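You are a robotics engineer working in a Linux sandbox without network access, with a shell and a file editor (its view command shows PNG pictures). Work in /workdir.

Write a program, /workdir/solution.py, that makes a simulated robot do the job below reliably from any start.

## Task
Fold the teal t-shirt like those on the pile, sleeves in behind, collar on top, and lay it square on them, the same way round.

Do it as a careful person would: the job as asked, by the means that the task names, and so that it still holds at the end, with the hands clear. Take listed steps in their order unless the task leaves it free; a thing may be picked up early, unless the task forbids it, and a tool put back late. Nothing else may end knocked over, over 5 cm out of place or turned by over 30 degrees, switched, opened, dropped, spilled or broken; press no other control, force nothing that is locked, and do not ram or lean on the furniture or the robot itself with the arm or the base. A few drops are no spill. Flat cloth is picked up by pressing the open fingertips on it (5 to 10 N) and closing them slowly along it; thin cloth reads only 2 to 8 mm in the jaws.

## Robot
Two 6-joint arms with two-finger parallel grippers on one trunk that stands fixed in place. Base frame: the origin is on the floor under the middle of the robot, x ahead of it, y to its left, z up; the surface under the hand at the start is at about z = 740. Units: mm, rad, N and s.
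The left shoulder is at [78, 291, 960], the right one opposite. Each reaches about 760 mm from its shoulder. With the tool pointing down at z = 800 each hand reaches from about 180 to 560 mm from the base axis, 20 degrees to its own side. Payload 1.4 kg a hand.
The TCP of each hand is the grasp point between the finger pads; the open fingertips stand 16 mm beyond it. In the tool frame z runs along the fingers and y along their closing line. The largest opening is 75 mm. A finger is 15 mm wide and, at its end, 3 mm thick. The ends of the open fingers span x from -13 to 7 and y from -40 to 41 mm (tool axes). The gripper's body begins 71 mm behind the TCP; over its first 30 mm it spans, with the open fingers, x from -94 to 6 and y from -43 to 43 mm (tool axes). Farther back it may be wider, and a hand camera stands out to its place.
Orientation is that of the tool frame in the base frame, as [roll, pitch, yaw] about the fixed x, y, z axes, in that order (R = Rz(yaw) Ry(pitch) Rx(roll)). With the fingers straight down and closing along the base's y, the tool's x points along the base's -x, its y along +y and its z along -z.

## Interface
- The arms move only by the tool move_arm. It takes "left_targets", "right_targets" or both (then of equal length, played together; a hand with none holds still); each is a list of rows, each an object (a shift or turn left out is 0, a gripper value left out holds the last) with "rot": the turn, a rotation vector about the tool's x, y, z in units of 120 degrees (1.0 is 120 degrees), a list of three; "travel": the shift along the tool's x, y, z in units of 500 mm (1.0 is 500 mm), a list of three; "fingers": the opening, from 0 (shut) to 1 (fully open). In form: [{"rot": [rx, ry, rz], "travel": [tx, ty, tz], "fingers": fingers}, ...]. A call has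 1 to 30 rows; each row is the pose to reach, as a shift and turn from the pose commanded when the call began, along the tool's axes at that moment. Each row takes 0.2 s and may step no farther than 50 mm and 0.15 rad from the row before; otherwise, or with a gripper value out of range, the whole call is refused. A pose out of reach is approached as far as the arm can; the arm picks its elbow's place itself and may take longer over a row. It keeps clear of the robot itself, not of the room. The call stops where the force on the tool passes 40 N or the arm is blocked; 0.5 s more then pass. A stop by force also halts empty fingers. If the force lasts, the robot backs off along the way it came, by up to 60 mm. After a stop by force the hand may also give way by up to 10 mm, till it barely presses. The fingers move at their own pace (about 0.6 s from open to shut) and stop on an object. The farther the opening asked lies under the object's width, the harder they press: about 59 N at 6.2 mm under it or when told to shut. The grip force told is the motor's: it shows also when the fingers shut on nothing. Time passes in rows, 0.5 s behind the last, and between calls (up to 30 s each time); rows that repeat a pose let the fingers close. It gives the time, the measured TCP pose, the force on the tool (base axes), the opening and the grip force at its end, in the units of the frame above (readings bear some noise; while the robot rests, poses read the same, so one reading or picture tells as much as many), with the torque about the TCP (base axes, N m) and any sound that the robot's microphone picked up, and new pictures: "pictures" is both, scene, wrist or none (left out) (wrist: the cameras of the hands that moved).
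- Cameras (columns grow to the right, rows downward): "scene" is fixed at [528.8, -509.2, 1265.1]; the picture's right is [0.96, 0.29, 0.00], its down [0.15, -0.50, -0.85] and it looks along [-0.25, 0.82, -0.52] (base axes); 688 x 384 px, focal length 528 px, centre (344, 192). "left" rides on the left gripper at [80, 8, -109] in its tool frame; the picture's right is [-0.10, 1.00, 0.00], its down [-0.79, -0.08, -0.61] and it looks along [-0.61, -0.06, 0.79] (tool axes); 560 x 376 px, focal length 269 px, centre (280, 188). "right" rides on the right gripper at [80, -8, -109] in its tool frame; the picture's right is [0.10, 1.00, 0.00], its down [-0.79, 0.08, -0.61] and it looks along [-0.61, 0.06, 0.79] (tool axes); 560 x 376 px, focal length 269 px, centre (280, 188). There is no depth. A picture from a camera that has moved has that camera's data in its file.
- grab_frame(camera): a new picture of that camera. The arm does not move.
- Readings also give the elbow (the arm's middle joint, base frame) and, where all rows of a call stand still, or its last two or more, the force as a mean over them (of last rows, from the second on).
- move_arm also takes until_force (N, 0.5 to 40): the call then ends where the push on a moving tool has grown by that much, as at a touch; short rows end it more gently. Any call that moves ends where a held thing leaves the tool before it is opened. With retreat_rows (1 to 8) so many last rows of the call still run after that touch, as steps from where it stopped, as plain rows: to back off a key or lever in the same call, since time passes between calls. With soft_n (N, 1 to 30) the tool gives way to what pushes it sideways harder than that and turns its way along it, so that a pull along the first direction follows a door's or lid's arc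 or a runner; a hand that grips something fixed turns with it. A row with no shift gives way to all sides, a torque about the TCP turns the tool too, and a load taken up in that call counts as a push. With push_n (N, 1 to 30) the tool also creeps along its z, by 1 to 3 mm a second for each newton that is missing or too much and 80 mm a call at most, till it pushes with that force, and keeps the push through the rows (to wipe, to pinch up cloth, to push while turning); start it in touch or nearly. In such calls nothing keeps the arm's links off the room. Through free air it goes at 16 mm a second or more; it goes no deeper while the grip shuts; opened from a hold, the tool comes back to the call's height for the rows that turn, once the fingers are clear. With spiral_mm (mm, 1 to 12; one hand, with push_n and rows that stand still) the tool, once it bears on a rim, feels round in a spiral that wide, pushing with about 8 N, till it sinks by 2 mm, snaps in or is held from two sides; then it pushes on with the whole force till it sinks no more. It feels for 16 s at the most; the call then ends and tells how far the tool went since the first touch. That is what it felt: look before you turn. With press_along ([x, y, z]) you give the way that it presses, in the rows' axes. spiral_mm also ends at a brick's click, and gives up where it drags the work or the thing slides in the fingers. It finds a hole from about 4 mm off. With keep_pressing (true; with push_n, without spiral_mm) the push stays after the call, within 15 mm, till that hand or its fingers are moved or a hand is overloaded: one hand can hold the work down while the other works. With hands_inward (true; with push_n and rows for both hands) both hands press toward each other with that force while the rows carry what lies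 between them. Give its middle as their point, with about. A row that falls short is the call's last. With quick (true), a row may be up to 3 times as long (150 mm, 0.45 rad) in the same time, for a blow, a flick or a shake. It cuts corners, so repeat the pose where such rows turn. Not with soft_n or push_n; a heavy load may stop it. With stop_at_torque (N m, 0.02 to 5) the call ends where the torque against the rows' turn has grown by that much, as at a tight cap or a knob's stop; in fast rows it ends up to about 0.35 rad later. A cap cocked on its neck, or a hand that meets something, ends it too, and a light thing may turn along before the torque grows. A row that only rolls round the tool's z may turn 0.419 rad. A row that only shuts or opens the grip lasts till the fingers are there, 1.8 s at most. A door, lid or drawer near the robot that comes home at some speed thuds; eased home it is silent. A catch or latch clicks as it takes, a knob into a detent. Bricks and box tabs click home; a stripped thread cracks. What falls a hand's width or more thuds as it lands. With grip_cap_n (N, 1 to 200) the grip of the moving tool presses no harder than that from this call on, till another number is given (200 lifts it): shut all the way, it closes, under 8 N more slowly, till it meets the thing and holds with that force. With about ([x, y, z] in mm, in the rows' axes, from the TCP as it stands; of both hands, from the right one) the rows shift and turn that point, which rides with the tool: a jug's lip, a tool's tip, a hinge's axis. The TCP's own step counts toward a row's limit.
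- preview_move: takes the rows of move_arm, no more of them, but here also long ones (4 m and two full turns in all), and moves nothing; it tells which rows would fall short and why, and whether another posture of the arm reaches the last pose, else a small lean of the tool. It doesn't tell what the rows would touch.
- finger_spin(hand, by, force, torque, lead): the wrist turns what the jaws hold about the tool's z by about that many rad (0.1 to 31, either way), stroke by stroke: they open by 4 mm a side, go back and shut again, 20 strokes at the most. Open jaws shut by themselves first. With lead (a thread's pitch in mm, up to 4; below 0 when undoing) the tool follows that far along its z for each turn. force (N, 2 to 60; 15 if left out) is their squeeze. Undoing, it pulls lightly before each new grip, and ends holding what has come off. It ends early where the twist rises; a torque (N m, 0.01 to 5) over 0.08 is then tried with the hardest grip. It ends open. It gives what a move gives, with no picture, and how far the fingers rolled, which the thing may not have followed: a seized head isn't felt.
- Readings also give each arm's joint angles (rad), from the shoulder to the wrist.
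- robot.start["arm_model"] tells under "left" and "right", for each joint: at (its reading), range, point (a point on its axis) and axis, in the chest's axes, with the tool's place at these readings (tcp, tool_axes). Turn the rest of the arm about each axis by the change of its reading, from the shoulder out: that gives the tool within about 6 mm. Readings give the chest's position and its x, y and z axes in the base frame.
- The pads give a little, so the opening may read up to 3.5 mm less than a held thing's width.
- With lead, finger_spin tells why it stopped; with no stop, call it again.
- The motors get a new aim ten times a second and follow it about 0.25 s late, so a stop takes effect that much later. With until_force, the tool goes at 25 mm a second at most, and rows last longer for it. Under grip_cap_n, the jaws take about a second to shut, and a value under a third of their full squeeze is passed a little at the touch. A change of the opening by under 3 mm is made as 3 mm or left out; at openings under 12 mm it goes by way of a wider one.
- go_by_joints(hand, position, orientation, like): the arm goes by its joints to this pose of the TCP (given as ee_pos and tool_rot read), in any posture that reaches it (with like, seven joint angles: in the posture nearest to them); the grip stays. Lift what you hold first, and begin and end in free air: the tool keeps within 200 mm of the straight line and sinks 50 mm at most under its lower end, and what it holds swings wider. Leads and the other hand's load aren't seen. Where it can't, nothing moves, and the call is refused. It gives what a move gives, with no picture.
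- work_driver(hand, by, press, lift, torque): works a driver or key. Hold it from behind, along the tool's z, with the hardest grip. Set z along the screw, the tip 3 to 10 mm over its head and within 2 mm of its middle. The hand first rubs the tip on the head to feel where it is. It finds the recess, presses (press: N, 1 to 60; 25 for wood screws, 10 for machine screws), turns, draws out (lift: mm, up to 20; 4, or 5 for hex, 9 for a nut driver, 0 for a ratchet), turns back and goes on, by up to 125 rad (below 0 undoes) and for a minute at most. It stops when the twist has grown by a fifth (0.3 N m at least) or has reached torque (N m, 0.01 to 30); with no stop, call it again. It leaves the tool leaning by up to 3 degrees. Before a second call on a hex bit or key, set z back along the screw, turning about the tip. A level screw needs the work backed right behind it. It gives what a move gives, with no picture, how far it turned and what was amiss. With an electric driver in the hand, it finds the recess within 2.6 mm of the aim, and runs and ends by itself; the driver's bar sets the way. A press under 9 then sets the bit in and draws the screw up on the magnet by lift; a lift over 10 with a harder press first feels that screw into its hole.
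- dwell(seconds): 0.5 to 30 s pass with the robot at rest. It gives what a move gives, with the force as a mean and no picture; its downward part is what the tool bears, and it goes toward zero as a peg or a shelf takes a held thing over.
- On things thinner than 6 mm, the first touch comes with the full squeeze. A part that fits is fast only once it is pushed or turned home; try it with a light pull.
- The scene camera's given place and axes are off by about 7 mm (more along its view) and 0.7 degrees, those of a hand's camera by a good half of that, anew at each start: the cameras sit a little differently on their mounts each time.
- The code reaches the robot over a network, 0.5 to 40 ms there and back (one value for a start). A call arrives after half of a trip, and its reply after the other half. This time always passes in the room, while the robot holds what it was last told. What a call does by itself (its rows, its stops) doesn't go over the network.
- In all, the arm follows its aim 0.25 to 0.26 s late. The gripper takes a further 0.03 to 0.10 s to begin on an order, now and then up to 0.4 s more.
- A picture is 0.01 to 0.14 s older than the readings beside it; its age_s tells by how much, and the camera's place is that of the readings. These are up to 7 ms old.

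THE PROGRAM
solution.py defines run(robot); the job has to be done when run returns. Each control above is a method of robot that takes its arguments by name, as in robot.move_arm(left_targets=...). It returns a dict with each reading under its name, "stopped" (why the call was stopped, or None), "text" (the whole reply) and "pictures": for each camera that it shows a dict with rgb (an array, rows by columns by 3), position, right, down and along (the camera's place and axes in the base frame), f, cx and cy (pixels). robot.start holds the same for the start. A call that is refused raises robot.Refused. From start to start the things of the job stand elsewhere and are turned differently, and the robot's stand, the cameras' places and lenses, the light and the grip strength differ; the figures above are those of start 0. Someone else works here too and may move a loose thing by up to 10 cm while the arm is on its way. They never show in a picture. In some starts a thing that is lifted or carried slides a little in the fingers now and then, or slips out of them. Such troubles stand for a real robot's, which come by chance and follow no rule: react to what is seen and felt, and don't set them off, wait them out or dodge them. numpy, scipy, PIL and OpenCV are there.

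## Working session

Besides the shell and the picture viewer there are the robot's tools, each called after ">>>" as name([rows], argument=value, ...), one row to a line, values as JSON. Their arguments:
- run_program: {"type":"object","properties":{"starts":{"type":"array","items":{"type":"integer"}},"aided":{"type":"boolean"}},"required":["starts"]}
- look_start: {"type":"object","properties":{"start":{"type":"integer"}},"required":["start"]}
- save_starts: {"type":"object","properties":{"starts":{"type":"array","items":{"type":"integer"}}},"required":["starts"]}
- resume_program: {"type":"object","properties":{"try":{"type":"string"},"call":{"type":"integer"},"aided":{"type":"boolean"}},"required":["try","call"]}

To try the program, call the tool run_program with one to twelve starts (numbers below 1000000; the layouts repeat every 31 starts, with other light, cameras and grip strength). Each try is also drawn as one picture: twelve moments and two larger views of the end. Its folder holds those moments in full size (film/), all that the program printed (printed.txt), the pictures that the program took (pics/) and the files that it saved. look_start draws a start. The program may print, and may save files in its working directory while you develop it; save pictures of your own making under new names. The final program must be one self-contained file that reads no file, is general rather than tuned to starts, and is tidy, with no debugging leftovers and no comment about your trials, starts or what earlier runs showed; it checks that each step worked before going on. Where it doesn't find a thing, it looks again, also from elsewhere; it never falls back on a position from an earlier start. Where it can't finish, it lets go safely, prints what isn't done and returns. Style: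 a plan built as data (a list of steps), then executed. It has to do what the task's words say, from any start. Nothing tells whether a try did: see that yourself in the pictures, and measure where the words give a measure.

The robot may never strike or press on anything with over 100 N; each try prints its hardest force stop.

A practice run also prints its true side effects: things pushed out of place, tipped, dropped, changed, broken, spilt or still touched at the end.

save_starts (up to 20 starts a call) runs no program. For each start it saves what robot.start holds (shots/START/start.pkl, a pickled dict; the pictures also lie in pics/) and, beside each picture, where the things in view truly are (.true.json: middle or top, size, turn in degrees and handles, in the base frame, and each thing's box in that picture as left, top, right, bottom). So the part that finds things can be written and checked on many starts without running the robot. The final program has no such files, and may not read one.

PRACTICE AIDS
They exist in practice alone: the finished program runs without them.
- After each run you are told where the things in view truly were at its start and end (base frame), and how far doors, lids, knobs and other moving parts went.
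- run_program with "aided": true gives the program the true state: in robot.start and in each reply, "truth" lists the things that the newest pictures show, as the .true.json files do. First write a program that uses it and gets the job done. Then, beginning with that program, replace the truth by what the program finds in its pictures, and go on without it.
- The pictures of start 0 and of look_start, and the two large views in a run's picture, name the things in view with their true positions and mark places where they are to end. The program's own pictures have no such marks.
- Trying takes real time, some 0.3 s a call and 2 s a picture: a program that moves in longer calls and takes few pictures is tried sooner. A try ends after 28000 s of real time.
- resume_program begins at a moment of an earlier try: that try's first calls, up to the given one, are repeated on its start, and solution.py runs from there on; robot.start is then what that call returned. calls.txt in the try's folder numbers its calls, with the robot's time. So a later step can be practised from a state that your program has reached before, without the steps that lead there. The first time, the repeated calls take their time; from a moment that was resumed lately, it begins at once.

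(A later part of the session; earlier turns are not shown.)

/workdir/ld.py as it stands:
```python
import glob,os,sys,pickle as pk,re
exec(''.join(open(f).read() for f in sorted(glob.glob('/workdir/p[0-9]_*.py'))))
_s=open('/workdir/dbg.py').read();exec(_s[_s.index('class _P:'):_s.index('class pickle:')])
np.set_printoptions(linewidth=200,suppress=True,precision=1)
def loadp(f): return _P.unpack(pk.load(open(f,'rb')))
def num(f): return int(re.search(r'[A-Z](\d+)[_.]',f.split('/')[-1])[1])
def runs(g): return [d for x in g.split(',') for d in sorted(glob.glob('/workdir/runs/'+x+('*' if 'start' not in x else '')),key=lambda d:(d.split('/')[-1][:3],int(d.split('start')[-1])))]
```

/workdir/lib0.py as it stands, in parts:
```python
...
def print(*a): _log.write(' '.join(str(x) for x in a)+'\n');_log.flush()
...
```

>>> run_program(starts=[200,201,202,203,204,205,206,207,208,209,210,211])

```text
start 200: the program ran to its end; ended at 263 s after 109 calls; force stops 0; side effects: none; picture: runs/068_start200/film.png
truly, at the start (base frame, mm): teal t-shirt middle [464.0, 105.0, 742.0], its own corners (two of the hem, then the upper outer ends) [[239.0, 279.0, 742.0], [227.0, -54.0, 742.0], [570.0, -151.0, 743.0], [588.0, 353.0, 743.0]], the middle of its top edge [667.0, 98.0, 742.0], 100% lying open; folded teal t-shirt middle [373.0, -301.0, 771.0], turned -83.0 degrees; folded teal t-shirt middle [385.0, -292.0, 750.0], turned -86.0 degrees
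truly, at the end (base frame, mm): teal t-shirt middle [369.0, -302.0, 793.0], its own corners (two of the hem, then the upper outer ends) [[448.0, -270.0, 791.0], [466.0, -333.0, 786.0], [415.0, -240.0, 791.0], [429.0, -354.0, 795.0]], the middle of its top edge [488.0, -292.0, 783.0], 28% lying open; folded teal t-shirt middle [384.0, -303.0, 771.0], turned -89.0 degrees; folded teal t-shirt middle [393.0, -301.0, 750.0], turned -89.0 degrees

start 201: the program ran to its end; ended at 296 s after 126 calls; force stops 0; side effects: none; picture: runs/068_start201/film.png
truly, at the start (base frame, mm): teal t-shirt middle [442.0, 18.0, 742.0], its own corners (two of the hem, then the upper outer ends) [[171.0, 107.0, 742.0], [271.0, -210.0, 742.0], [627.0, -188.0, 743.0], [475.0, 293.0, 743.0]], the middle of its top edge [635.0, 79.0, 742.0], 100% lying open; folded teal t-shirt middle [451.0, -367.0, 771.0], turned -106.0 degrees; folded teal t-shirt middle [460.0, -366.0, 750.0], turned -109.0 degrees
truly, at the end (base frame, mm): teal t-shirt middle [442.0, -367.0, 794.0], its own corners (two of the hem, then the upper outer ends) [[526.0, -398.0, 790.0], [514.0, -442.0, 789.0], [504.0, -335.0, 793.0], [464.0, -433.0, 794.0]], the middle of its top edge [554.0, -394.0, 783.0], 27% lying open; folded teal t-shirt middle [455.0, -367.0, 771.0], turned -106.0 degrees; folded teal t-shirt middle [463.0, -374.0, 750.0], turned -107.0 degrees; workshop tees sign middle [730.0, -500.0, 776.0], turned -106.0 degrees

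start 202: the program ran to its end; ended at 231 s after 98 calls; force stops 0; side effects: none; picture: runs/068_start202/film.png
truly, at the start (base frame, mm): teal t-shirt middle [559.0, -33.0, 742.0], its own corners (two of the hem, then the upper outer ends) [[278.0, 16.0, 742.0], [423.0, -284.0, 742.0], [772.0, -211.0, 743.0], [552.0, 244.0, 743.0]], the middle of its top edge [741.0, 55.0, 742.0], 100% lying open; folded teal t-shirt middle [392.0, -545.0, 771.0], turned -96.0 degrees; folded teal t-shirt middle [402.0, -548.0, 750.0], turned -98.0 degrees
truly, at the end (base frame, mm): teal t-shirt middle [393.0, -546.0, 794.0], its own corners (two of the hem, then the upper outer ends) [[492.0, -549.0, 788.0], [474.0, -591.0, 790.0], [449.0, -501.0, 794.0], [431.0, -611.0, 791.0]], the middle of its top edge [503.0, -567.0, 784.0], 27% lying open; folded teal t-shirt middle [400.0, -545.0, 771.0], turned -99.0 degrees; folded teal t-shirt middle [408.0, -556.0, 750.0], turned -100.0 degrees

start 203: the program ran to its end; ended at 232 s after 95 calls; force stops 0; side effects: none; picture: runs/068_start203/film.png
truly, at the start (base frame, mm): teal t-shirt middle [417.0, -103.0, 742.0], its own corners (two of the hem, then the upper outer ends) [[185.0, 63.0, 742.0], [186.0, -270.0, 742.0], [532.0, -355.0, 743.0], [531.0, 150.0, 743.0]], the middle of its top edge [620.0, -103.0, 742.0], 100% lying open; folded teal t-shirt middle [329.0, -536.0, 771.0], turned -116.0 degrees; folded teal t-shirt middle [338.0, -532.0, 750.0], turned -119.0 degrees
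truly, at the end (base frame, mm): teal t-shirt middle [319.0, -525.0, 794.0], its own corners (two of the hem, then the upper outer ends) [[412.0, -553.0, 788.0], [376.0, -587.0, 791.0], [391.0, -502.0, 795.0], [342.0, -607.0, 792.0]], the middle of its top edge [426.0, -569.0, 783.0], 28% lying open; folded teal t-shirt middle [322.0, -533.0, 771.0], turned -121.0 degrees; folded teal t-shirt middle [326.0, -534.0, 750.0], turned -121.0 degrees

start 204: the program ran to its end; ended at 307 s after 132 calls; force stops 0; side effects: none; picture: runs/068_start204/film.png
truly, at the start (base frame, mm): teal t-shirt middle [498.0, 44.0, 742.0], its own corners (two of the hem, then the upper outer ends) [[234.0, 153.0, 742.0], [311.0, -171.0, 742.0], [668.0, -174.0, 743.0], [551.0, 316.0, 743.0]], the middle of its top edge [695.0, 91.0, 742.0], 100% lying open; folded teal t-shirt middle [457.0, -308.0, 771.0], turned -120.0 degrees; folded teal t-shirt middle [466.0, -305.0, 750.0], turned -123.0 degrees
truly, at the end (base frame, mm): teal t-shirt middle [451.0, -296.0, 793.0], its own corners (two of the hem, then the upper outer ends) [[543.0, -294.0, 789.0], [509.0, -367.0, 787.0], [519.0, -290.0, 789.0], [482.0, -370.0, 799.0]], the middle of its top edge [559.0, -349.0, 783.0], 30% lying open; folded teal t-shirt middle [454.0, -303.0, 771.0], turned -119.0 degrees; folded teal t-shirt middle [456.0, -301.0, 750.0], turned -120.0 degrees

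start 205: the program ran to its end; ended at 327 s after 132 calls; force stops 0; side effects: none; picture: runs/068_start205/film.png
truly, at the start (base frame, mm): teal t-shirt middle [521.0, -55.0, 742.0], its own corners (two of the hem, then the upper outer ends) [[300.0, 125.0, 742.0], [280.0, -207.0, 742.0], [620.0, -314.0, 743.0], [651.0, 189.0, 743.0]], the middle of its top edge [724.0, -68.0, 742.0], 100% lying open; folded teal t-shirt middle [480.0, -586.0, 771.0], turned -102.0 degrees; folded teal t-shirt middle [490.0, -588.0, 750.0], turned -104.0 degrees
truly, at the end (base frame, mm): teal t-shirt middle [455.0, -601.0, 794.0], its own corners (two of the hem, then the upper outer ends) [[547.0, -604.0, 790.0], [526.0, -662.0, 788.0], [526.0, -563.0, 795.0], [492.0, -670.0, 792.0]], the middle of its top edge [563.0, -641.0, 783.0], 27% lying open; folded teal t-shirt middle [475.0, -587.0, 771.0], turned -98.0 degrees; folded teal t-shirt middle [486.0, -597.0, 750.0], turned -100.0 degrees

start 206: the program ran to its end; ended at 269 s after 109 calls; force stops 0; side effects: none; picture: runs/068_start206/film.png
truly, at the start (base frame, mm): teal t-shirt middle [474.0, -13.0, 742.0], its own corners (two of the hem, then the upper outer ends) [[219.0, 114.0, 742.0], [272.0, -214.0, 742.0], [628.0, -244.0, 743.0], [547.0, 255.0, 743.0]], the middle of its top edge [674.0, 20.0, 742.0], 100% lying open
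truly, at the end (base frame, mm): teal t-shirt middle [416.0, -414.0, 794.0], its own corners (two of the hem, then the upper outer ends) [[486.0, -341.0, 787.0], [495.0, -393.0, 793.0], [463.0, -339.0, 799.0], [490.0, -426.0, 791.0]], the middle of its top edge [525.0, -383.0, 783.0], 28% lying open; folded teal t-shirt middle [430.0, -412.0, 771.0], turned -70.0 degrees; folded teal t-shirt middle [438.0, -410.0, 750.0], turned -70.0 degrees

start 207: the program ran to its end; ended at 292 s after 125 calls; force stops 0; side effects: none; picture: runs/068_start207/film.png
truly, at the start (base frame, mm): teal t-shirt middle [413.0, 3.0, 742.0], its own corners (two of the hem, then the upper outer ends) [[199.0, 192.0, 742.0], [166.0, -139.0, 742.0], [502.0, -259.0, 743.0], [552.0, 243.0, 743.0]], the middle of its top edge [615.0, -17.0, 742.0], 100% lying open; folded teal t-shirt middle [373.0, -413.0, 771.0], turned -101.0 degrees; folded teal t-shirt middle [383.0, -415.0, 750.0], turned -103.0 degrees
truly, at the end (base frame, mm): teal t-shirt middle [361.0, -406.0, 794.0], its own corners (two of the hem, then the upper outer ends) [[442.0, -382.0, 789.0], [456.0, -456.0, 788.0], [409.0, -368.0, 792.0], [405.0, -475.0, 799.0]], the middle of its top edge [480.0, -413.0, 783.0], 28% lying open; folded teal t-shirt middle [368.0, -413.0, 771.0], turned -98.0 degrees; folded teal t-shirt middle [376.0, -419.0, 750.0], turned -98.0 degrees; workshop tees sign middle [730.0, -550.0, 776.0], turned -106.0 degrees

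start 208: the program ran to its end; ended at 323 s after 140 calls; force stops 0; side effects: none; picture: runs/068_start208/film.png
truly, at the start (base frame, mm): teal t-shirt middle [494.0, 66.0, 742.0], its own corners (two of the hem, then the upper outer ends) [[263.0, 233.0, 742.0], [262.0, -100.0, 742.0], [608.0, -186.0, 743.0], [609.0, 318.0, 743.0]], the middle of its top edge [697.0, 66.0, 742.0], 100% lying open
truly, at the end (base frame, mm): teal t-shirt middle [490.0, -376.0, 793.0], its own corners (two of the hem, then the upper outer ends) [[578.0, -380.0, 790.0], [558.0, -452.0, 787.0], [545.0, -348.0, 792.0], [517.0, -453.0, 795.0]], the middle of its top edge [601.0, -417.0, 783.0], 29% lying open; folded teal t-shirt middle [503.0, -380.0, 771.0], turned -113.0 degrees; folded teal t-shirt middle [514.0, -382.0, 750.0], turned -113.0 degrees

start 209: the program ran to its end; ended at 243 s after 106 calls; force stops 0; side effects: none; picture: runs/068_start209/film.png
truly, at the start (base frame, mm): teal t-shirt middle [483.0, -2.0, 742.0], its own corners (two of the hem, then the upper outer ends) [[219.0, 106.0, 742.0], [297.0, -217.0, 742.0], [653.0, -220.0, 743.0], [536.0, 271.0, 743.0]], the middle of its top edge [680.0, 46.0, 742.0], 100% lying open; folded teal t-shirt middle [379.0, -361.0, 771.0], turned -113.0 degrees; folded teal t-shirt middle [388.0, -356.0, 750.0], turned -116.0 degrees
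truly, at the end (base frame, mm): teal t-shirt middle [370.0, -360.0, 793.0], its own corners (two of the hem, then the upper outer ends) [[478.0, -341.0, 786.0], [445.0, -408.0, 789.0], [437.0, -326.0, 795.0], [411.0, -426.0, 791.0]], the middle of its top edge [474.0, -406.0, 783.0], 28% lying open; folded teal t-shirt middle [374.0, -362.0, 771.0], turned -110.0 degrees; folded teal t-shirt middle [381.0, -365.0, 750.0], turned -110.0 degrees

start 210: the program ran to its end; ended at 215 s after 91 calls; force stops 0; side effects: none; picture: runs/068_start210/film.png
truly, at the start (base frame, mm): teal t-shirt middle [416.0, -79.0, 742.0], its own corners (two of the hem, then the upper outer ends) [[191.0, 95.0, 742.0], [179.0, -237.0, 742.0], [522.0, -335.0, 743.0], [540.0, 169.0, 743.0]], the middle of its top edge [619.0, -86.0, 742.0], 100% lying open; folded teal t-shirt middle [439.0, -493.0, 771.0], turned -86.0 degrees; folded teal t-shirt middle [450.0, -487.0, 750.0], turned -89.0 degrees
truly, at the end (base frame, mm): teal t-shirt middle [431.0, -496.0, 793.0], its own corners (two of the hem, then the upper outer ends) [[523.0, -479.0, 787.0], [507.0, -518.0, 790.0], [491.0, -448.0, 795.0], [490.0, -549.0, 792.0]], the middle of its top edge [550.0, -500.0, 783.0], 28% lying open; folded teal t-shirt middle [445.0, -494.0, 771.0], turned -90.0 degrees; folded teal t-shirt middle [455.0, -496.0, 750.0], turned -91.0 degrees

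start 211: the program ran to its end; ended at 266 s after 109 calls; force stops 0; side effects: none; picture: runs/068_start211/film.png
truly, at the start (base frame, mm): teal t-shirt middle [445.0, 73.0, 742.0], its own corners (two of the hem, then the upper outer ends) [[210.0, 234.0, 742.0], [217.0, -99.0, 742.0], [565.0, -176.0, 743.0], [554.0, 328.0, 743.0]], the middle of its top edge [648.0, 78.0, 742.0], 100% lying open; folded teal t-shirt middle [419.0, -483.0, 771.0], turned -68.0 degrees; folded teal t-shirt middle [427.0, -475.0, 750.0], turned -70.0 degrees
truly, at the end (base frame, mm): teal t-shirt middle [415.0, -466.0, 792.0], its own corners (two of the hem, then the upper outer ends) [[501.0, -439.0, 790.0], [524.0, -534.0, 784.0], [459.0, -412.0, 793.0], [483.0, -508.0, 792.0]], the middle of its top edge [524.0, -427.0, 783.0], 29% lying open; folded teal t-shirt middle [419.0, -462.0, 771.0], turned -75.0 degrees; folded teal t-shirt middle [427.0, -457.0, 750.0], turned -75.0 degrees
```

```bash
cd /workdir; for d in runs/068_*; do echo $d $(wc -c < $d/printed.txt) $(ls $d/pics/*.png | wc -l); cat $d/printed.txt; done; ls runs/068_start205 runs/068_start205/film; ls runs/068_start205/pics | tail -12; cat gw.py
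```

```text
runs/068_start200 0 75
runs/068_start201 0 85
runs/068_start202 0 67
runs/068_start203 0 67
runs/068_start204 0 85
runs/068_start205 0 86
runs/068_start206 0 75
runs/068_start207 0 79
runs/068_start208 0 96
runs/068_start209 0 73
runs/068_start210 0 63
runs/068_start211 0 75
runs/068_start205:
calls.txt
film
film.png
pics
printed.txt
solution.py

runs/068_start205/film:
00_0s.png
01_16s.png
02_50s.png
03_89s.png
04_124s.png
05_152s.png
06_177s.png
07_225s.png
08_269s.png
09_294s.png
10_321s.png
11_327s.png
152_right.json
152_right.png
152_scene.json
152_scene.png
153_right.json
153_right.png
153_scene.json
153_scene.png
154_right.json
154_right.png
154_scene.json
154_scene.png
# gw.py RUNS STEP [cols] : top views after a step in the TRUE top pile shirt's frame
from cv import *
from tv import ortho
T=[];st=sys.argv[2]
for d in runs(sys.argv[1]):
    fs=sorted(glob.glob(f'{d}/fit_{st}*.pkl'),key=num)
    if not fs: print(d,'none');continue
    f=fs[-1];views,guess,cal,others,sh=loadp(f);lg=open(d+'/log.txt').read()
    t=re.findall(r'truth own (.*) ext (.*) neck (\S+) top (\S+) \| piles (\S+) ?(\S*)',lg.split('END '+st)[0])[-1];fr=Frame(*map(float,t[4].split(',')))
    v=[v for v in views if v.name=='right'][-1];im=cv2.imread(f.replace('fit_','').replace('.pkl','_right.jpg'));s=1.0;H=150;W=135
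    im=ortho(v,cal,im,fr,H,W,795,s)[0];im=np.ascontiguousarray(np.clip(im*(125/np.percentile(im[...,1],60)),0,255).astype('u1'))
    px=lambda uv:(int((W-uv[1])/s),int((H-uv[0])/s))
    for e,c in((0,(0,255,0)),(25,(0,255,255))): cv2.rectangle(im,px((114.5+e,94.5+e)),px((-114.5-e,-94.5-e)),c,1)
    ext=fr.to_local(np.array(eval(t[1])));ext=ext[np.argsort(np.arctan2(ext[:,1],ext[:,0]))];neck=fr.to_local(np.array(eval(t[2])));hem=fr.to_local(np.array(eval(t[0])))
    for p in ext: cv2.circle(im,px(p),2,(0,0,255),-1)
    cv2.circle(im,px(neck),2,(255,0,255),-1)
    var=re.findall(r'variant (.*)',lg);b=sh.box()[0]
    cv2.putText(im,d.split('/')[-1].replace('start','')+' '+(var[-1] if var else '')+' top'+t[3][:3],(2,12),0,.45,(255,255,255),1);T.append(im)
    low=Frame(*map(float,t[5].split(','))) if t[5] else fr;g=lambda a:' '.join('%4.0f,%4.0f'%tuple(p) for p in a)
    home=re.findall(r'piles ([-\d,]+)',lg)[0]
    print('%-11s'%d.split('/')[-1],'ext',g(ext),'neck',g([neck]),'top',t[3][:3],'fit',g([fr.to_local([b.x,b.y])]),'%4.1f'%(b.angle-fr.angle),'| low',g([fr.to_local([low.x,low.y])]),'%3.0f'%(low.angle-fr.angle),'| pile',t[4],'home',home)
n=int(sys.argv[3]) if len(sys.argv)>3 else 6
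T+=[0*T[0]]*(-len(T)%n);cv2.imwrite('/workdir/pics/m.png',np.vstack([np.hstack(T[i:i+n]) for i in range(0,len(T),n)]))
```

View /workdir/runs/068_start205/film.png

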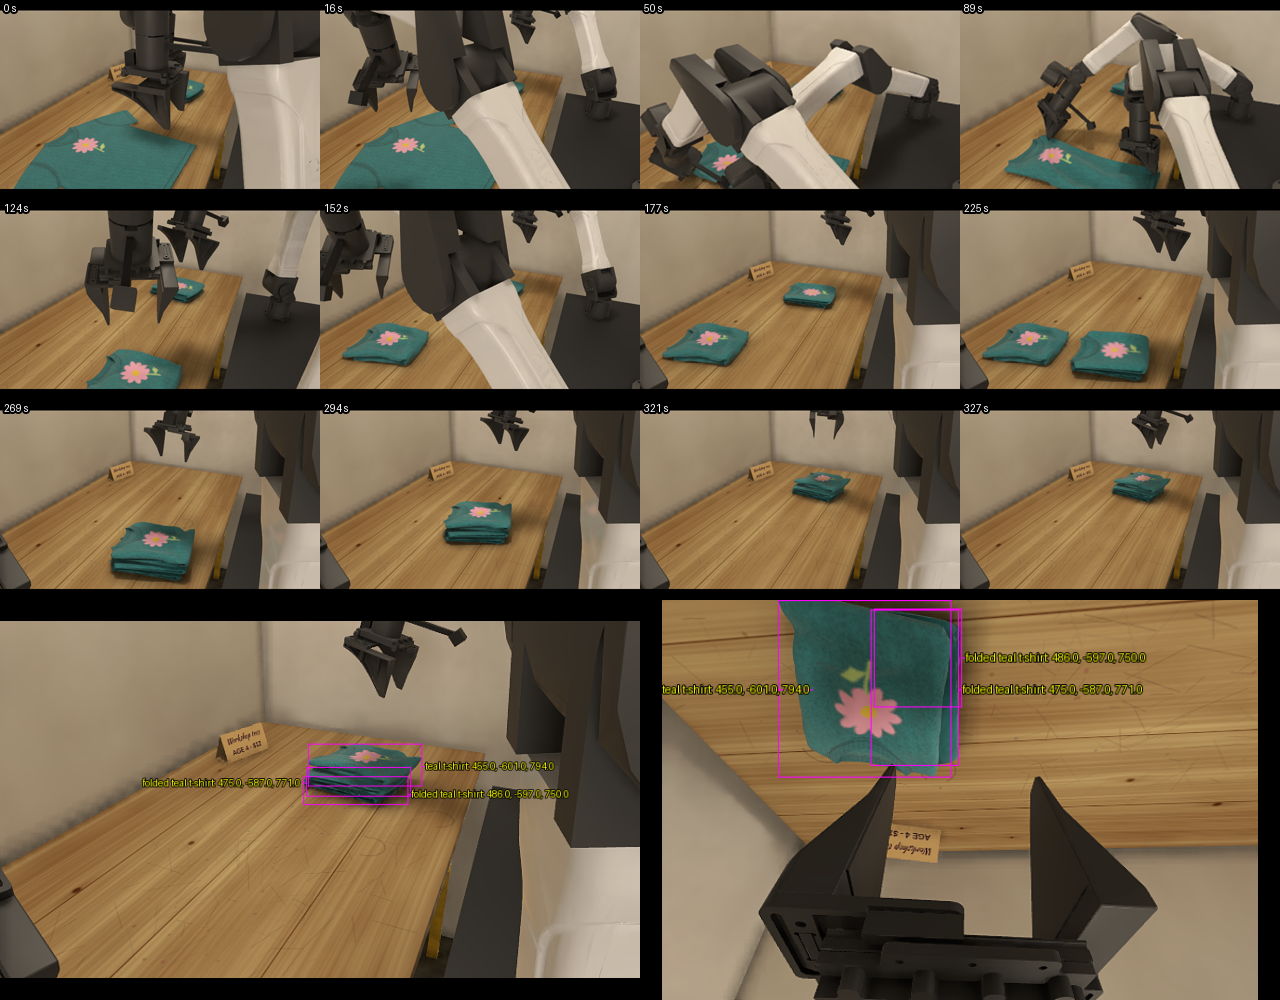

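```bash
cd /workdir; cat > me.py <<'E'
# me.py : end truth (typed in) in the top pile shirt's frame
import numpy as np,sys
R={200:((369,-302),(488,-292),(384,-303,-89)),201:((442,-367),(554,-394),(455,-367,-106)),202:((393,-546),(503,-567),(400,-545,-99)),
203:((319,-525),(426,-569),(322,-533,-121)),204:((451,-296),(559,-349),(454,-303,-119)),205:((455,-601),(563,-641),(475,-587,-98)),
206:((416,-414),(525,-383),(430,-412,-70)),207:((361,-406),(480,-413),(368,-413,-98)),208:((490,-376),(601,-417),(503,-380,-113)),
209:((370,-360),(474,-406),(374,-362,-110)),210:((431,-496),(550,-500),(445,-494,-90)),211:((415,-466),(524,-427),(419,-462,-75))}
for k,(m,n,p) in R.items():
    a=np.radians(p[2]+90);A=np.array([[np.cos(a),np.sin(a)],[-np.sin(a),np.cos(a)]])
    m=A@(np.array(m)-p[:2]);n=A@(np.array(n)-p[:2]);d=n-m
    print(k,k%31,'mid',m.round(),'neck',n.round(),'turn %.0f'%np.degrees(np.arctan2(d[1],d[0])))
E
python3 me.py; cat runs/068_start205/calls.txt | cut -c1-150 | tail -62; cat tv.py; cat cv.py
```

```text
200 14 mid [-15.   1.] neck [104.   9.] turn 4
201 15 mid [-12.  -4.] neck [103.   1.] turn 2
202 16 mid [-7. -2.] neck [105.  -6.] turn -2
203 17 mid [-7.  5.] neck [108.  23.] turn 9
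204 18 mid [-6.  5.] neck [114.  11.] turn 3
205 19 mid [-18. -17.] neck [ 95. -41.] turn -12
206 20 mid [-14.   3.] neck [99. -5.] turn -4
207 21 mid [-8.  6.] neck [111.  16.] turn 5
208 22 mid [-14.  -1.] neck [105.   4.] turn 3
209 23 mid [-4.  1.] neck [109.  -7.] turn -4
210 24 mid [-14.  -2.] neck [105.  -6.] turn -2
211 25 mid [-5. -3.] neck [110.   7.] turn 5
71 167.9 s move_arm
72 169.4 s move_arm
73 171.6 s move_arm
74 173.7 s move_arm
75 176.9 s move_arm
76 178.6 s move_arm
77 182.9 s move_arm
78 185.4 s move_arm
79 187.2 s move_arm
80 191.7 s move_arm
81 192.6 s move_arm
82 194.1 s move_arm
83 197.0 s move_arm
84 199.2 s move_arm
85 202.4 s move_arm
86 203.9 s move_arm
87 208.2 s move_arm
88 210.4 s move_arm
89 212.2 s move_arm
90 218.6 s move_arm
91 219.6 s move_arm
92 220.9 s move_arm
93 225.3 s move_arm
94 227.6 s move_arm
95 230.9 s move_arm
96 234.4 s move_arm
97 235.6 s move_arm
98 237.1 s move_arm
99 238.5 s move_arm
100 244.0 s move_arm
101 246.4 s move_arm
102 249.2 s move_arm
103 252.0 s move_arm
104 257.5 s move_arm
105 258.7 s move_arm
106 259.9 s move_arm
107 262.4 s move_arm
108 266.1 s move_arm
109 269.4 s move_arm
110 271.4 s move_arm
111 272.9 s move_arm
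112 275.5 s move_arm
113 277.6 s move_arm
114 279.4 s move_arm
115 283.8 s move_arm
116 284.7 s move_arm
117 286.0 s move_arm
118 290.6 s move_arm
119 293.8 s move_arm
120 295.9 s move_arm
121 297.4 s move_arm
122 301.2 s move_arm
123 303.4 s move_arm
124 305.1 s move_arm
125 311.7 s move_arm
126 312.8 s move_arm
127 313.8 s move_arm
128 315.1 s move_arm
129 320.6 s move_arm
130 323.9 s move_arm
131 326.0 s move_arm
132 327.3 s move_arm
from ld import *
def ortho(v,cal,im,fr,hu,hv,z,s):
    pl,ax=v.corrected(cal);U,V=np.meshgrid(np.arange(hu,-hu,-s),np.arange(hv,-hv,-s),indexing='ij');P=fr.to_world(np.stack([U,V],-1))
    d=(np.dstack([P,0*U+z])-pl)@ax;uv=d[...,:2]/d[...,2:]*v.focal+v.centre-.5
    return cv2.remap(im,uv[...,0].astype('f4'),uv[...,1].astype('f4'),cv2.INTER_CUBIC),V
def tile(d,st,s=1.3,H=250,k=-1):
    fs=sorted(glob.glob(f'{d}/fit_{st}*.pkl'),key=num)
    if not fs: return None
    f=fs[k];views,guess,cal,others,sh=loadp(f);n=num(f);two=len(sh.lay.folded)==2
    fr=sh.box()[0] if two else Frame(*sh.frame.at(225,-85*sum(sh.lay.folded))[:2],sh.frame.angle);hv=135 if two else 200 if sh.lay.folded else 280
    small=sh.numbers[3]>100
    if small: s=s*150/H;H=150
    last={v.name:v for v in views};o={c:ortho(v,cal,cv2.imread(f'{d}/{st}{n}_{c}.jpg'),fr,H,hv,TABLE+sh.lay.print_height*.8,s) for c,v in last.items() if c!='scene' and os.path.exists(f'{d}/{st}{n}_{c}.jpg')}
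    im=o['right'][0]
    if 'left' in o:
        L,V=o['left'];w=np.clip(.5+V/30,0,1)[...,None];L=L*(np.median(im,axis=(0,1))/np.median(L,axis=(0,1)));im=w*L+(1-w)*im
    im=np.ascontiguousarray(np.clip(im*(125/np.percentile(im[...,1],60)),0,255).astype('u1'))
    for u,v in fr.to_local(sh.outline()): cv2.circle(im,(int((hv-v)/s),int((H-u)/s)),2,(0,0,255),-1)
    cv2.putText(im,d.split('/')[-1].replace('start','')+' '+st+(' %.0fx%.0f'%sh.box()[1:] if two else ''),(2,12),0,.45,(255,255,255),1);return im
if __name__=='__main__':
    T=[t for d in runs(sys.argv[1]) for st in sys.argv[2] for t in [tile(d,st,float(sys.argv[3]) if len(sys.argv)>3 else 1.5)] if t is not None];rows=[[]]
    for t in T:
        if sum(x.shape[1] for x in rows[-1])+t.shape[1]>1700: rows.append([])
        rows[-1].append(t)
    h=min(t.shape[0] for t in T);rows=[np.hstack([t[:h] for t in r]) for r in rows];W=max(r.shape[1] for r in rows)
    cv2.imwrite('/workdir/pics/m.png',np.vstack([np.pad(r,((0,0),(0,W-r.shape[1]),(0,0))) for r in rows]))
# close views of a step, rebuilt from pics/
from ld import *
import json
def mount(h):
    s=pk.load(open('/workdir/shots/0/start.pkl','rb'));p=s['pictures'][h];t,R=read_tool(s,h)
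    return (np.array(p['position'])-t)@R,R.T@np.array([p[k] for k in('right','down','along')]).T
M={h:mount(h) for h in HANDS}
_idx={}
def view(d,tag,h):
    a=cv2.imread(f'{d}/{tag}_{h}.jpg')
    if (d,h) not in _idx: _idx[d,h]={f:cv2.resize(cv2.imread(f),(28,19),interpolation=cv2.INTER_AREA).astype(float) for f in glob.glob(f'{d}/pics/*_{h}.png')}
    b=cv2.resize(a,(28,19),interpolation=cv2.INTER_AREA);f=min(_idx[d,h],key=lambda f:abs(_idx[d,h][f]-b).mean())
    p=json.load(open(f[:-3]+'json'));p['rgb']=cv2.imread(f)[...,::-1]
    r={'pictures':{h:p}}
    if h!='scene':
        R=Rotation.from_matrix(np.array([p[k] for k in('right','down','along')]).T@M[h][1].T);r.update({h+'_ee_pos':p['position']-R.apply(M[h][0]),h+'_tool_rot':R.as_euler('xyz'),h+'_finger_gap':40})
    v=View(h,r);v.rgb=p['rgb'];v.reply=r;return v
if __name__=='__main__':
  for d in runs('047,048'):
    job=loadp(d+'/stateE.pkl')[-1];cal=job.arms.calibration;sh=job.shirt;box,L,W=sh.box();o=''
    ls=open(d+'/log.txt').read().split('STEP F')[1].split('\n')
    i=[k for k,l in enumerate(ls) if '[F1]' in l][0]
    if 'g7' in ls[i]: continue
    P=lambda l:[np.array(x.split(','),float) for x in re.findall(r'\| [lr] (\S+)',l)]
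    gaps=re.findall(r' g([\d.]+)',ls[i])
    for k,(h,sd) in enumerate(zip(HANDS,(1,-1))):
        v=view(d,'F0',h);pts,fac,rays,dep=edge_points(v,*v.corrected(cal),STRIP);uv=box.to_local(pts)
        down,shut=[sd*box.to_local(P(ls[j])[k])[1] for j in (i-1,i)];u=box.to_local(P(ls[i])[k])[0]
        m=(abs(uv[:,0]-u)<35)&(abs(sd*uv[:,1]-W/2)<25)
        e=np.median(sd*uv[m,1]) if m.sum() else np.nan
        o+=' | %s n%2d local-global %5.1f  inset down %5.1f shut %5.1f gap %s'%(h[0],m.sum(),e-W/2,e-down,e-shut,gaps[k])
    print(d[-11:],o)
```

```bash
cd /workdir; ls runs/068_start205/pics/*.png | tail -24 | xargs -n1 basename | tr '\n' ' '; cat mont.py; python3 mont.py 3 560 $(ls runs/068_start205/pics/*_right.png | tail -9)
```

```text
113_right.png 113_scene.png 114_right.png 114_scene.png 116_left.png 116_right.png 129_right.png 129_scene.png 130_right.png 130_scene.png 131_right.png 131_scene.png 140_right.png 140_scene.png 141_right.png 141_scene.png 142_right.png 142_scene.png 152_right.png 152_scene.png 153_right.png 153_scene.png 154_right.png 154_scene.png import sys
from PIL import Image,ImageDraw
def mont(files,out,cols=3,w=460):
    ims=[]
    for f in files:
        i=Image.open(f).convert('RGB');h=int(w*376/560);i=i.resize((w,int(w*i.height/i.width)),Image.LANCZOS)
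        c=Image.new('RGB',(w,max(h,i.height)));c.paste(i,(0,0));ImageDraw.Draw(c).text((3,3),f.split('/')[-1],fill=(255,255,0));ims.append(c)
    h=max(i.height for i in ims)
    o=Image.new('RGB',(w*cols,h*((len(ims)+cols-1)//cols)))
    for k,i in enumerate(ims): o.paste(i,(k%cols*w,k//cols*h))
    o.save(out)
if __name__=='__main__':
    mont(sys.argv[3:],'/workdir/pics/m.png',int(sys.argv[1]),int(sys.argv[2]))
```

View /workdir/pics/m.png

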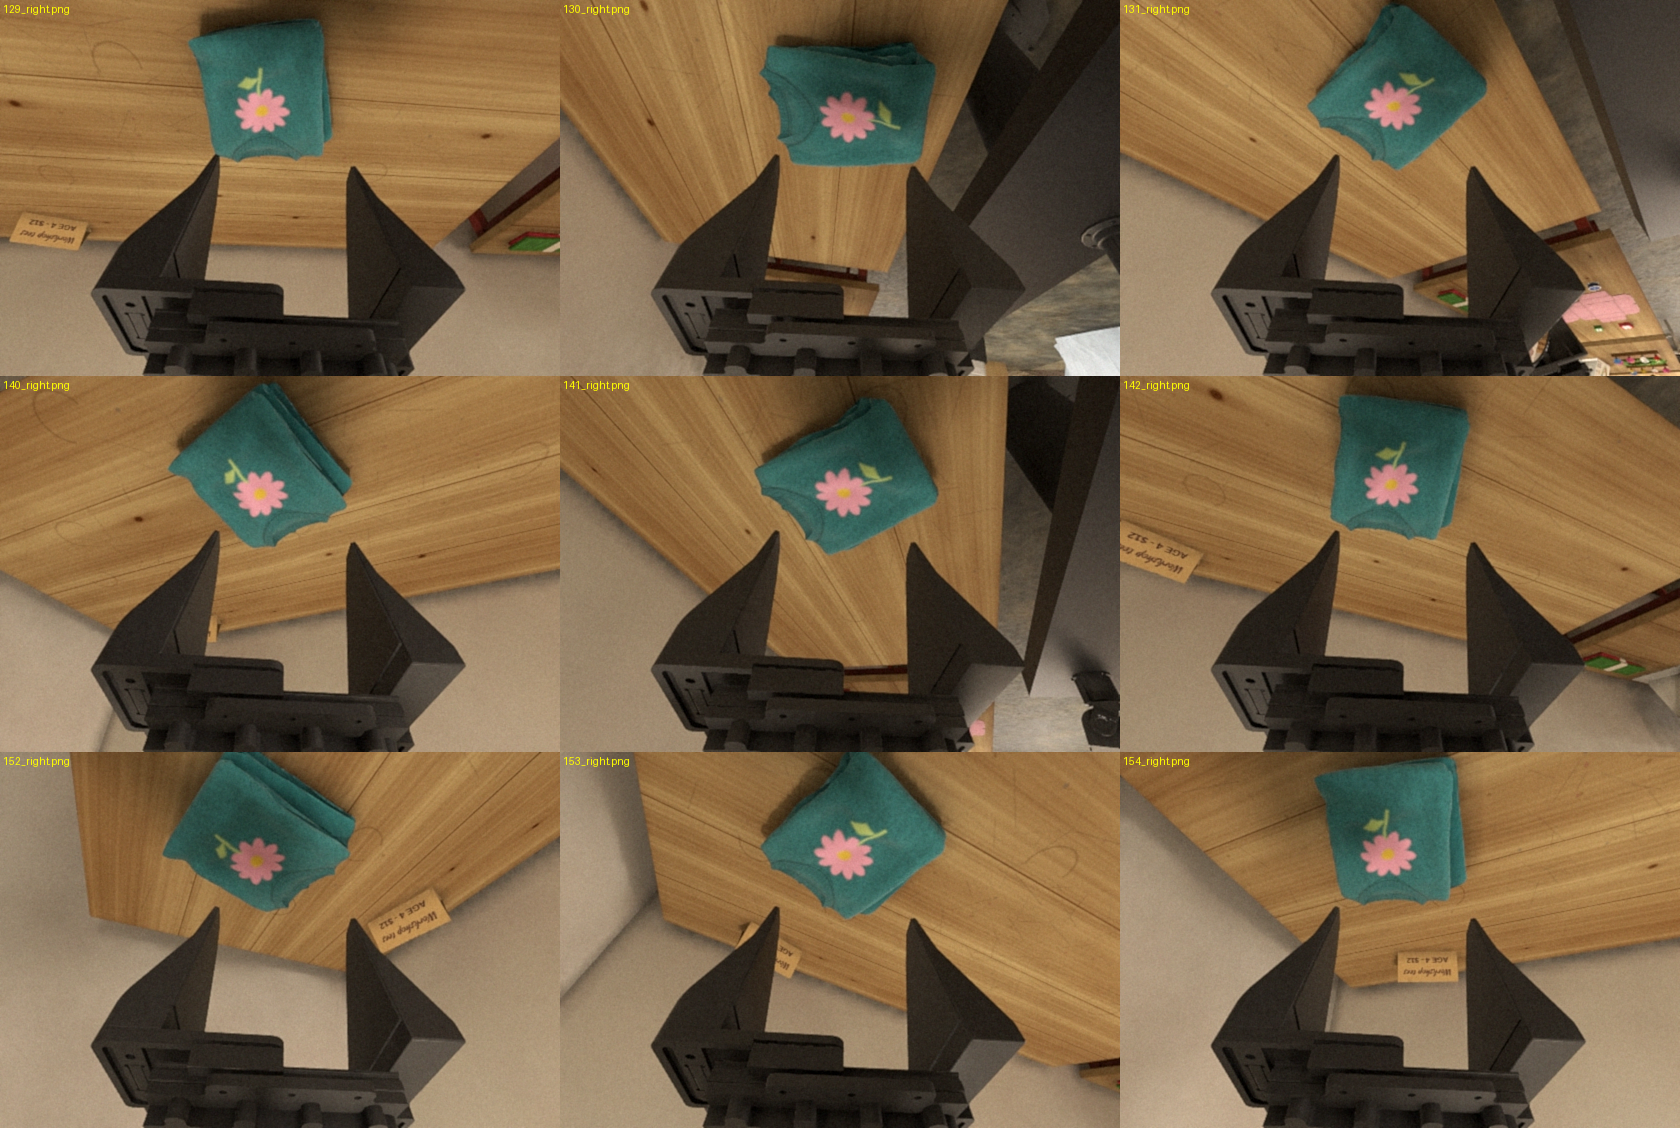

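```bash
cd /workdir; cat dbg.py; cat z17.py; cat z18.py; for d in runs/06[4-7]_start{19,50,81,112,143,174}; do [ -d $d ] && echo $d; done; sed -n '/STEP K/,/END K/p' runs/067_start143/log.txt | cut -c1-230
```

```text
# ================= debugging wrapper (not part of the final program)
import pickle,time,base64,zlib,traceback,copy
np.set_printoptions(linewidth=200,suppress=True,precision=1)
_log=open('log.txt','w');_N=[0];_step=[''];_cnt=[0];_T={};_t0=time.time()
def log(*a): _log.write(' '.join(str(x) for x in a)+'\n');_log.flush()
def _f(x): return ','.join('%.0f'%v for v in x)
STARTS={0: [289, 167, 989, 311, -119, 984], 1: [265, 61, 1002, 342, -197, 953], 2: [313, 112, 954, 256, -98, 1012], 3: [331, 217, 980, 272, -33, 988], 4: [322, 80, 953, 356, -169, 953], 5: [284, 177, 1017, 316, -112, 953], 6: [316, 104, 954, 296, -151, 1019], 7: [269, 44, 954, 292, -162, 1017], 8: [362, 159, 953, 320, -95, 953], 9: [265, 65, 1004, 351, -177, 953], 10: [355, 278, 952, 268, -54, 991], 11: [300, 147, 1024, 381, -186, 953], 12: [324, 227, 953, 268, -67, 1014], 13: [343, 198, 953, 320, -98, 953], 14: [345, 255, 976, 269, -49, 953], 15: [336, 210, 953, 318, -97, 953], 16: [321, 88, 954, 354, -173, 953], 17: [268, 45, 954, 296, -152, 1025], 18: [293, 160, 991, 271, -39, 954], 19: [264, 74, 979, 317, -234, 1000], 20: [377, 216, 953, 312, -117, 953], 21: [262, 81, 1016, 299, -146, 987], 22: [316, 234, 1008, 268, -43, 952], 23: [295, 156, 1009, 326, -74, 953], 24: [269, 44, 953, 381, -288, 952], 25: [290, 164, 990, 317, -102, 953], 26: [346, 248, 976, 268, -46, 953], 27: [304, 132, 952, 289, -166, 1003], 28: [272, 34, 953, 338, -204, 982], 29: [305, 139, 982, 307, -131, 953], 30: [315, 108, 953, 356, -170, 953]}
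def layout(st): return min(STARTS,key=lambda k:np.linalg.norm(np.r_[st["left_ee_pos"],st["right_ee_pos"]]-STARTS[k]))
class Spy:
    def __init__(s,r): s.r=r;s.start=r.start;s.Refused=r.Refused;s.note(r.start)
    def note(s,l):
        for t in l.get('truth') or []:
            _T['shirt' if 'own_corners' in t else ('top' if t['centre'][2]>765 else 'low') if t['name'].startswith('folded') else t['name']]=t
        for c,p in (l.get('pictures') or {}).items(): cv2.imwrite('%s%d_%s.jpg'%(_step[0],_cnt[0],c),p['rgb'][...,::-1])
        if l.get('pictures'): _cnt[0]+=1
    def __getattr__(s,n):
        def call(**k):
            l=getattr(s.r,n)(**k);_N[0]+=1;s.note(l)
            x=[t for t in l['text'].split('\n') if not t.startswith(('clock','left_','right_','chest','left joints','right joints','stops so far'))]
            if x: log('  NOTE',_N[0],x)
            return l
        return call
_play=Arms.play;WATCH=[0]
def play(s,path,fingers=None,pictures=None,**o):
    extra=(fingers==0 or isinstance(fingers,list)) and not pictures and PICS
    if extra: pictures='both'
    worst=min(clearances({**s.others(p),**p}).min() for p in path)
    r=_play(s,path,fingers,pictures,**o)
    if extra and 'left' not in path[0] and WATCH[0]: cv2.imwrite('%s%d_left.jpg'%(_step[0],_cnt[0]-1),s.robot.r.grab_frame(camera='left')['pictures']['left']['rgb'][...,::-1]);_N[0]+=1
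    log('   c%d t%.0f'%(_N[0],s.reply['clock']),'[%s%d]'%(_step[0],_cnt[0]-1) if pictures else '','TIGHT%.0f'%worst if worst<5 else '',*['| %s %s lag %s F%s g%.1f'%(h[0],_f(s.pose(h)),_f(s.reading(h)-s.command[h]),_f(s.reply[h+'_wrist_force']),s.gap(h)) for h in path[0]])
    return r
Arms.play=play
_loc=Job.locate
def locate(s,views,guess,others):
    f=_loc(s,views,guess,others);log('  locate',len(views),f.numbers,'m%.2f'%f.match,*(['box',np.r_[f.box()[0],f.box()[1:]]] if len(f.lay.folded)==2 else []))
    pickle.dump((views,guess,s.arms.calibration,others,f),open('fit_%s%d.pkl'%(_step[0],_cnt[0]-1),'wb'))
    return f
Job.locate=locate
_und=Job.undisturbed
def und(s,v):
    r=_und(s,v);log('  undisturbed',r);return r
Job.undisturbed=und
_push=push
def push(job,stroke,poses,opening,skim):
    log('  PUSH',np.array(stroke.start),'way %d L %.0f swing %.0f'%(stroke.face.way,stroke.length,stroke.swing),'->',np.array(stroke.box()),'open',opening,poses[1],'tilts',[int(p[4]) for p in poses],'| truth',*[_f(_T[k]['centre'][:2]+[_T[k]['yaw']+90]) for k in('top','low') if k in _T])
    return _push(job,stroke,poses,opening,skim)
_lt=landing_turn
def landing_turn(job):
    r=_lt(job);log('  landing_turn %.1f'%r);return r
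WATCHING=globals().get('WATCHING',0)
class _P:
    @staticmethod
    def pack(o):
        if isinstance(o,(Frame,Lay)): return (type(o).__name__,[_P.pack(x) for x in o])
        if isinstance(o,(Job,Arms,Shape,Calibration,View)): return (type(o).__name__,{k:_P.pack(v) for k,v in o.__dict__.items() if k not in('robot','reply')})
        if isinstance(o,(list,tuple)): return (type(o).__name__,[_P.pack(x) for x in o])
        return ('raw',o)
    @staticmethod
    def unpack(x):
        k,v=x
        if k=='raw': return v
        if k in('list','tuple'): return {'list':list,'tuple':tuple}[k](_P.unpack(y) for y in v)
        if k in('Frame','Lay'): return globals()[k](*[_P.unpack(y) for y in v])
        o=globals()[k].__new__(globals()[k]);o.__dict__.update({a:_P.unpack(b) for a,b in v.items()});return o
class pickle:
    import pickle as p
    dump=staticmethod(lambda o,f:pickle.p.dump(_P.pack(o),f));loads=staticmethod(lambda b:_P.unpack(pickle.p.loads(b)))
_perform=Job.perform;Job.perform=lambda s,a:a(s)
def _wrap(i,name,fn):
    def step(job):
        _step[0]='ABCDEFGHIJKLMNO'[i];_cnt[0]=0;log('STEP',_step[0],name)
        try: _perform(job,fn)
        except Exception as e: log('  FAILED',traceback.format_exc() if not isinstance(e,Trouble) else e);raise
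        finally:
            t=_T.get('shirt')
            if t: log('  truth own',np.array(t['own_corners'],int).tolist(),'ext',np.array(t['corners'],int)[:,:2].tolist(),'neck',_f(t['neck']),'top',t['top_z'],'| piles',*[_f(_T[k]['centre'][:2]+[_T[k]['yaw']+90]) for k in('top','low') if k in _T])
        j=copy.copy(job);j.flat_views=[];j.close_views=[];j.earlier_calibration=job.arms.calibration
        pickle.dump((job.arms.reply['clock'],list(job.arms.reply['right_ee_pos']),i+1,_N[0],j),open('state%s.pkl'%_step[0],'wb'));log('  END',_step[0],'call',_N[0],'real %.0f'%(time.time()-_t0))
    return name,step
def run(robot):
    _step[0]='S';spy=Spy(robot);job=Job(spy);first=0
    for b in STATES:
        clock,pos,i,n,j=pickle.loads(zlib.decompress(base64.b64decode(b)))
        if abs(clock-robot.start['clock'])<.5 and np.allclose(pos,robot.start['right_ee_pos'],atol=1):
            j.arms.robot=spy;j.arms.reply=robot.start;job.__dict__.update(j.__dict__);first=i;_N[0]=n
    assert first or robot.start['clock']<1
    if 'variant' in globals(): log('  variant',variant(layout(robot.start) if not first else None))
    execute(job,[_wrap(i,*s) for i,s in enumerate(PLAN)][first:LAST])
import re,glob,numpy as np,sys,ast
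np.set_printoptions(linewidth=220,suppress=True,precision=2)
def nums(s): return [float(x) for x in re.findall(r'-?\d+\.?\d*',s)]
def truth(l):
    own=np.array(ast.literal_eval(l.split('own ')[1].split(' ext')[0]))[:,:2];ext=np.array(ast.literal_eval(l.split('ext ')[1].split(' neck')[0]));neck=np.array(nums(l.split('neck ')[1].split(' top')[0])[:2]);p=nums(l.split('piles')[1])
    return own,ext,neck,np.array(p[:3])
def loc(p,x):
    a=np.radians(p[2]);return (x-p[:2])@np.array([[np.cos(a),np.sin(a)],[-np.sin(a),np.cos(a)]]).T
def order(e): # near right, far right, far left, near left
    i=np.argsort(e[:,0]);n=e[i[:2]];f=e[i[2:]];n=n[np.argsort(n[:,1])];f=f[np.argsort(f[:,1])];return np.array([n[0],f[0],f[1],n[1]])
D=[]
for r in sys.argv[1].split('+'):
  for f in sorted(glob.glob(f'runs/{r}*/log.txt')):
    L=open(f).read().split('\n');T={};S={};step=None
    for l in L:
        if l.startswith('STEP'): step=l[5];S[step]=[]
        elif step: S[step].append(l)
        if 'truth own' in l: T[step]=truth(l)
    if 'J' not in T or 'K' not in T: continue
    pI=T['I'][3];eI=order(loc(pI,T['I'][1]));nI=loc(pI,T['I'][2]);pK=T['K'][3];eK=order(loc(pK,T['K'][1]));nK=loc(pK,T['K'][2]);eJ=order(loc(T['J'][3],T['J'][1]));nJ=loc(T['J'][3],T['J'][2])
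    g=[l for l in S['G'] if 'locate' in l][-1];b=nums(g.split('box')[1]);fr=nums(g.split('[')[1].split(']')[0]);pe=nums([l for l in S['H']+S['I'] if 'locate' in l][-1].split('box')[1])
    pe=np.array(pe[:3]);car=[l for l in S['J'] if '| l' in l and '| r' in l and float(l.split('| r')[0].split(' g')[1])<10 and float(l.split('| r')[1].split(' g')[1])<10]
    gl,gr=[float(x.split(' g')[1]) for x in car[-1].split('| ')[1:]];hl,hr=[np.array(nums(x)[:3]) for x in car[-1].split('| ')[1:]]
    a=np.radians(fr[2]);neck_est=np.array(fr[:2])+434*np.array([np.cos(a),np.sin(a)])
    hl,hr=loc(pe,hl[:2]),loc(pe,hr[:2])
    D.append(dict(n=f[5:17],far=(eJ[1,1]+eJ[2,1])/2,near=(eJ[0,1]+eJ[3,1])/2,neck=nJ[1],farK=(eK[1,1]+eK[2,1])/2,neckK=nK[1],
      t_far=(eI[1,1]+eI[2,1])/2,t_near=(eI[0,1]+eI[3,1])/2,t_neck=nI[1],t_edge=(eI[0,0]-eI[3,0]),
      e_v=loc(pe,np.array(b[:2]))[1],e_ang=b[2]-pe[2],e_neck=loc(np.array(b[:3]),neck_est)[1],e_fr=fr[2]-b[2],e_end=fr[6]-fr[3],dg=gl-gr,h_du=hr[0]-hl[0],h_v=(hl[1]+hr[1])/2,p_ang=pe[2]-pI[2],p_v=loc(pI,pe[:2])[1],gap=eI[[0,3],0].mean()))
K=[k for k in D[0] if k!='n'];X={k:np.array([d[k] for d in D]) for k in K}
print(len(D),{k:'%.1f±%.1f'%(X[k].mean(),X[k].std()) for k in K})
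for y in ('far','neck','near'): print(y,{k:round(np.corrcoef(X[y],X[k])[0,1],2) for k in K[5:]})
import itertools
for y in ('far','neck'):
  for pool in (K[5:],[k for k in K[5:] if k[0] in 'ed']):
    res=[]
    for n in (1,2,3):
        best=[]
        for c in itertools.combinations(pool,n):
            A=np.c_[[X[k] for k in c]+[np.ones(len(D))]].T;H=A@np.linalg.pinv(A);e=(X[y]-H@X[y])/(1-np.diag(H));best.append((e.std(),c,np.linalg.lstsq(A,X[y],rcond=None)[0]))
        print(y,*['%.1f %s %s'%b for b in sorted(best,key=lambda b:b[0])[:2]],sep=' | ')
if len(sys.argv)>2:
    print(K)
    for d in sorted(D,key=lambda d:d['far']): print(d['n'],' '.join('%5.0f'%d[k] for k in K))
exec(open('z17.py').read().split('D=[]')[0])
O=[]
for r in sys.argv[1].split('+'):
  for f in sorted(glob.glob(f'runs/{r}*/log.txt')):
    L=open(f).read().split('\n');T={};S={};step=None
    for l in L:
        if l.startswith('STEP'): step=l[5];S[step]=[]
        elif step: S[step].append(l)
        if 'truth own' in l: T[step]=truth(l)
    if 'K' not in T: continue
    e=[np.r_[order(loc(T[k][3],T[k][1])),[loc(T[k][3],T[k][2])]] for k in 'JK'];d=e[1]-e[0]
    P=[re.match(r'\s*PUSH \[(.*?)\] way (\S+) L (\S+) swing (\S+) -> \[(.*?)\] open (\S+) \[(.*?)\]',l) for l in S['K'] if 'PUSH' in l]
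    O.append((d[4,1],f[5:17],'FL %3.0f'%e[0][2,1],'dv',d[:,1].round().astype(int),'du %.0f'%d[:,0].mean(),['%s:%s/%s%s y%.0f t%.0f'%(m[2],m[3],m[4],'' if m[6]=='1.0' else '*',nums(m[7])[3],nums(m[7])[4]) for m in P]))
for o in sorted(O,key=lambda o:o[0]): print(*o[1:])
runs/065_start112
runs/067_start143
runs/067_start174
STEP K put the pile back in its place
  PUSH [389.6 -82.6  10. ] way -90 L 180 swing 11 -> [ 437.3 -255.8   20.8] open 1.0 [362.4   5.1 740.  100.   -8.    0. ] tilts [-8, -8, -8, -8, -8, -8, -8, -8, -8, -8, -8] | truth 388,-84,11 402,-81,9
   c101 t240   | l 379,382,980,-20,15,0 lag -1,2,1,0,0,0 F-2,-1,-1 g75.0
   c102 t242   | r 355,33,853,100,-8,0 lag -2,-1,4,-0,0,0 F-7,-9,-2 g74.8
   c103 t245   | r 358,37,755,100,-7,-0 lag 0,3,7,-0,1,-0 F1,1,1 g74.8
   c104 t246   | r 358,37,743,100,-7,-0 lag 1,3,17,-0,1,-0 F-3,-4,5 g74.8
   c105 t251   | r 391,-170,747,111,-7,1 lag -4,6,-4,0,1,0 F4,4,-2 g74.8
   c106 t252   | r 379,-143,757,111,-7,1 lag -1,-1,-2,0,0,0 F-2,-2,-0 g74.8
   c107 t254   | r 377,-144,921,111,-8,2 lag -2,-1,-5,-0,0,1 F-4,-3,-2 g74.8
   c108 t258 [K0]  | r 331,-202,1032,-28,12,2 lag 1,2,-2,0,-0,-0 F0,1,-0 g74.8
   c109 t261 [K1]  | r 373,-359,1024,61,11,-5 lag -0,1,0,0,-0,-0 F-1,1,-2 g74.8
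   c110 t264 [K2]  | r 324,-292,1040,16,12,-0 lag 4,0,0,0,0,0 F2,-0,2 g74.8
  locate 6 [ 134.  -371.1   19.3  214.2   86.8   94.6  202.8   72.   102.8] m0.87 box [ 442.2 -261.2   16.6  237.8  178.1]
  PUSH [ 443.  -260.6   17.1] way -90 L 329 swing -24 -> [ 471.  -585.8   -7.2] open 1.0 [ 429.9 -169.4  740.   107.1   -8.     0. ] tilts [-8, -8, -8, -8, -8, -8, -8, -8, -8, -8, -8, -8, -8, -8, -8, -8, -8] | truth 439,-259,19 45
   c111 t265   | l 380,382,981,-20,15,0 lag -0,2,1,0,0,0 F-0,-0,-1 g75.0
   c112 t270   | r 422,-139,855,107,-8,-0 lag 1,2,5,-0,0,-1 F4,1,1 g74.8
   c113 t272   | r 423,-139,753,107,-8,-0 lag 1,2,5,-0,0,-1 F2,1,2 g74.8
   c114 t274   | r 423,-139,741,107,-8,-0 lag 1,2,15,-0,0,-0 F-3,-0,7 g74.8
   c116 t281   | r 500,-489,746,83,-7,-1 lag 3,8,5,0,1,-1 F-8,3,2 g74.8
   c117 t282   | r 502,-459,750,83,-7,0 lag -1,0,-7,0,0,1 F5,-2,-2 g74.8
   c118 t284   | r 499,-459,908,83,-7,1 lag -2,0,-10,-0,1,1 F7,-0,1 g74.8
   c119 t289 [K3]  | r 422,-470,1026,-69,17,4 lag 2,1,-3,1,-0,-0 F6,-3,4 g74.8
   c120 t293 [K4]  | r 349,-610,1019,19,15,-8 lag 0,1,3,-0,-0,-0 F-5,7,-5 g74.8
   c121 t295 [K5]  | r 360,-533,1033,-25,15,-0 lag 2,-1,-3,0,-1,0 F0,-1,-0 g74.8
  locate 6 [ 142.7 -530.4  -11.2  221.7   89.6  100.9  211.7   75.3  102. ] m0.89 box [ 468.4 -591.6  -13.1  229.5  183.9]
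  truth own [[563, -573, 787], [527, -631, 790], [538, -541, 798], [506, -658, 792]] ext [[342, -641], [549, -703], [584, -519], [382, -487]] neck 575,-617,783 top 814.0 | piles 474,-583,-9 484,-594,-10
  END K call 121 real 1424
```

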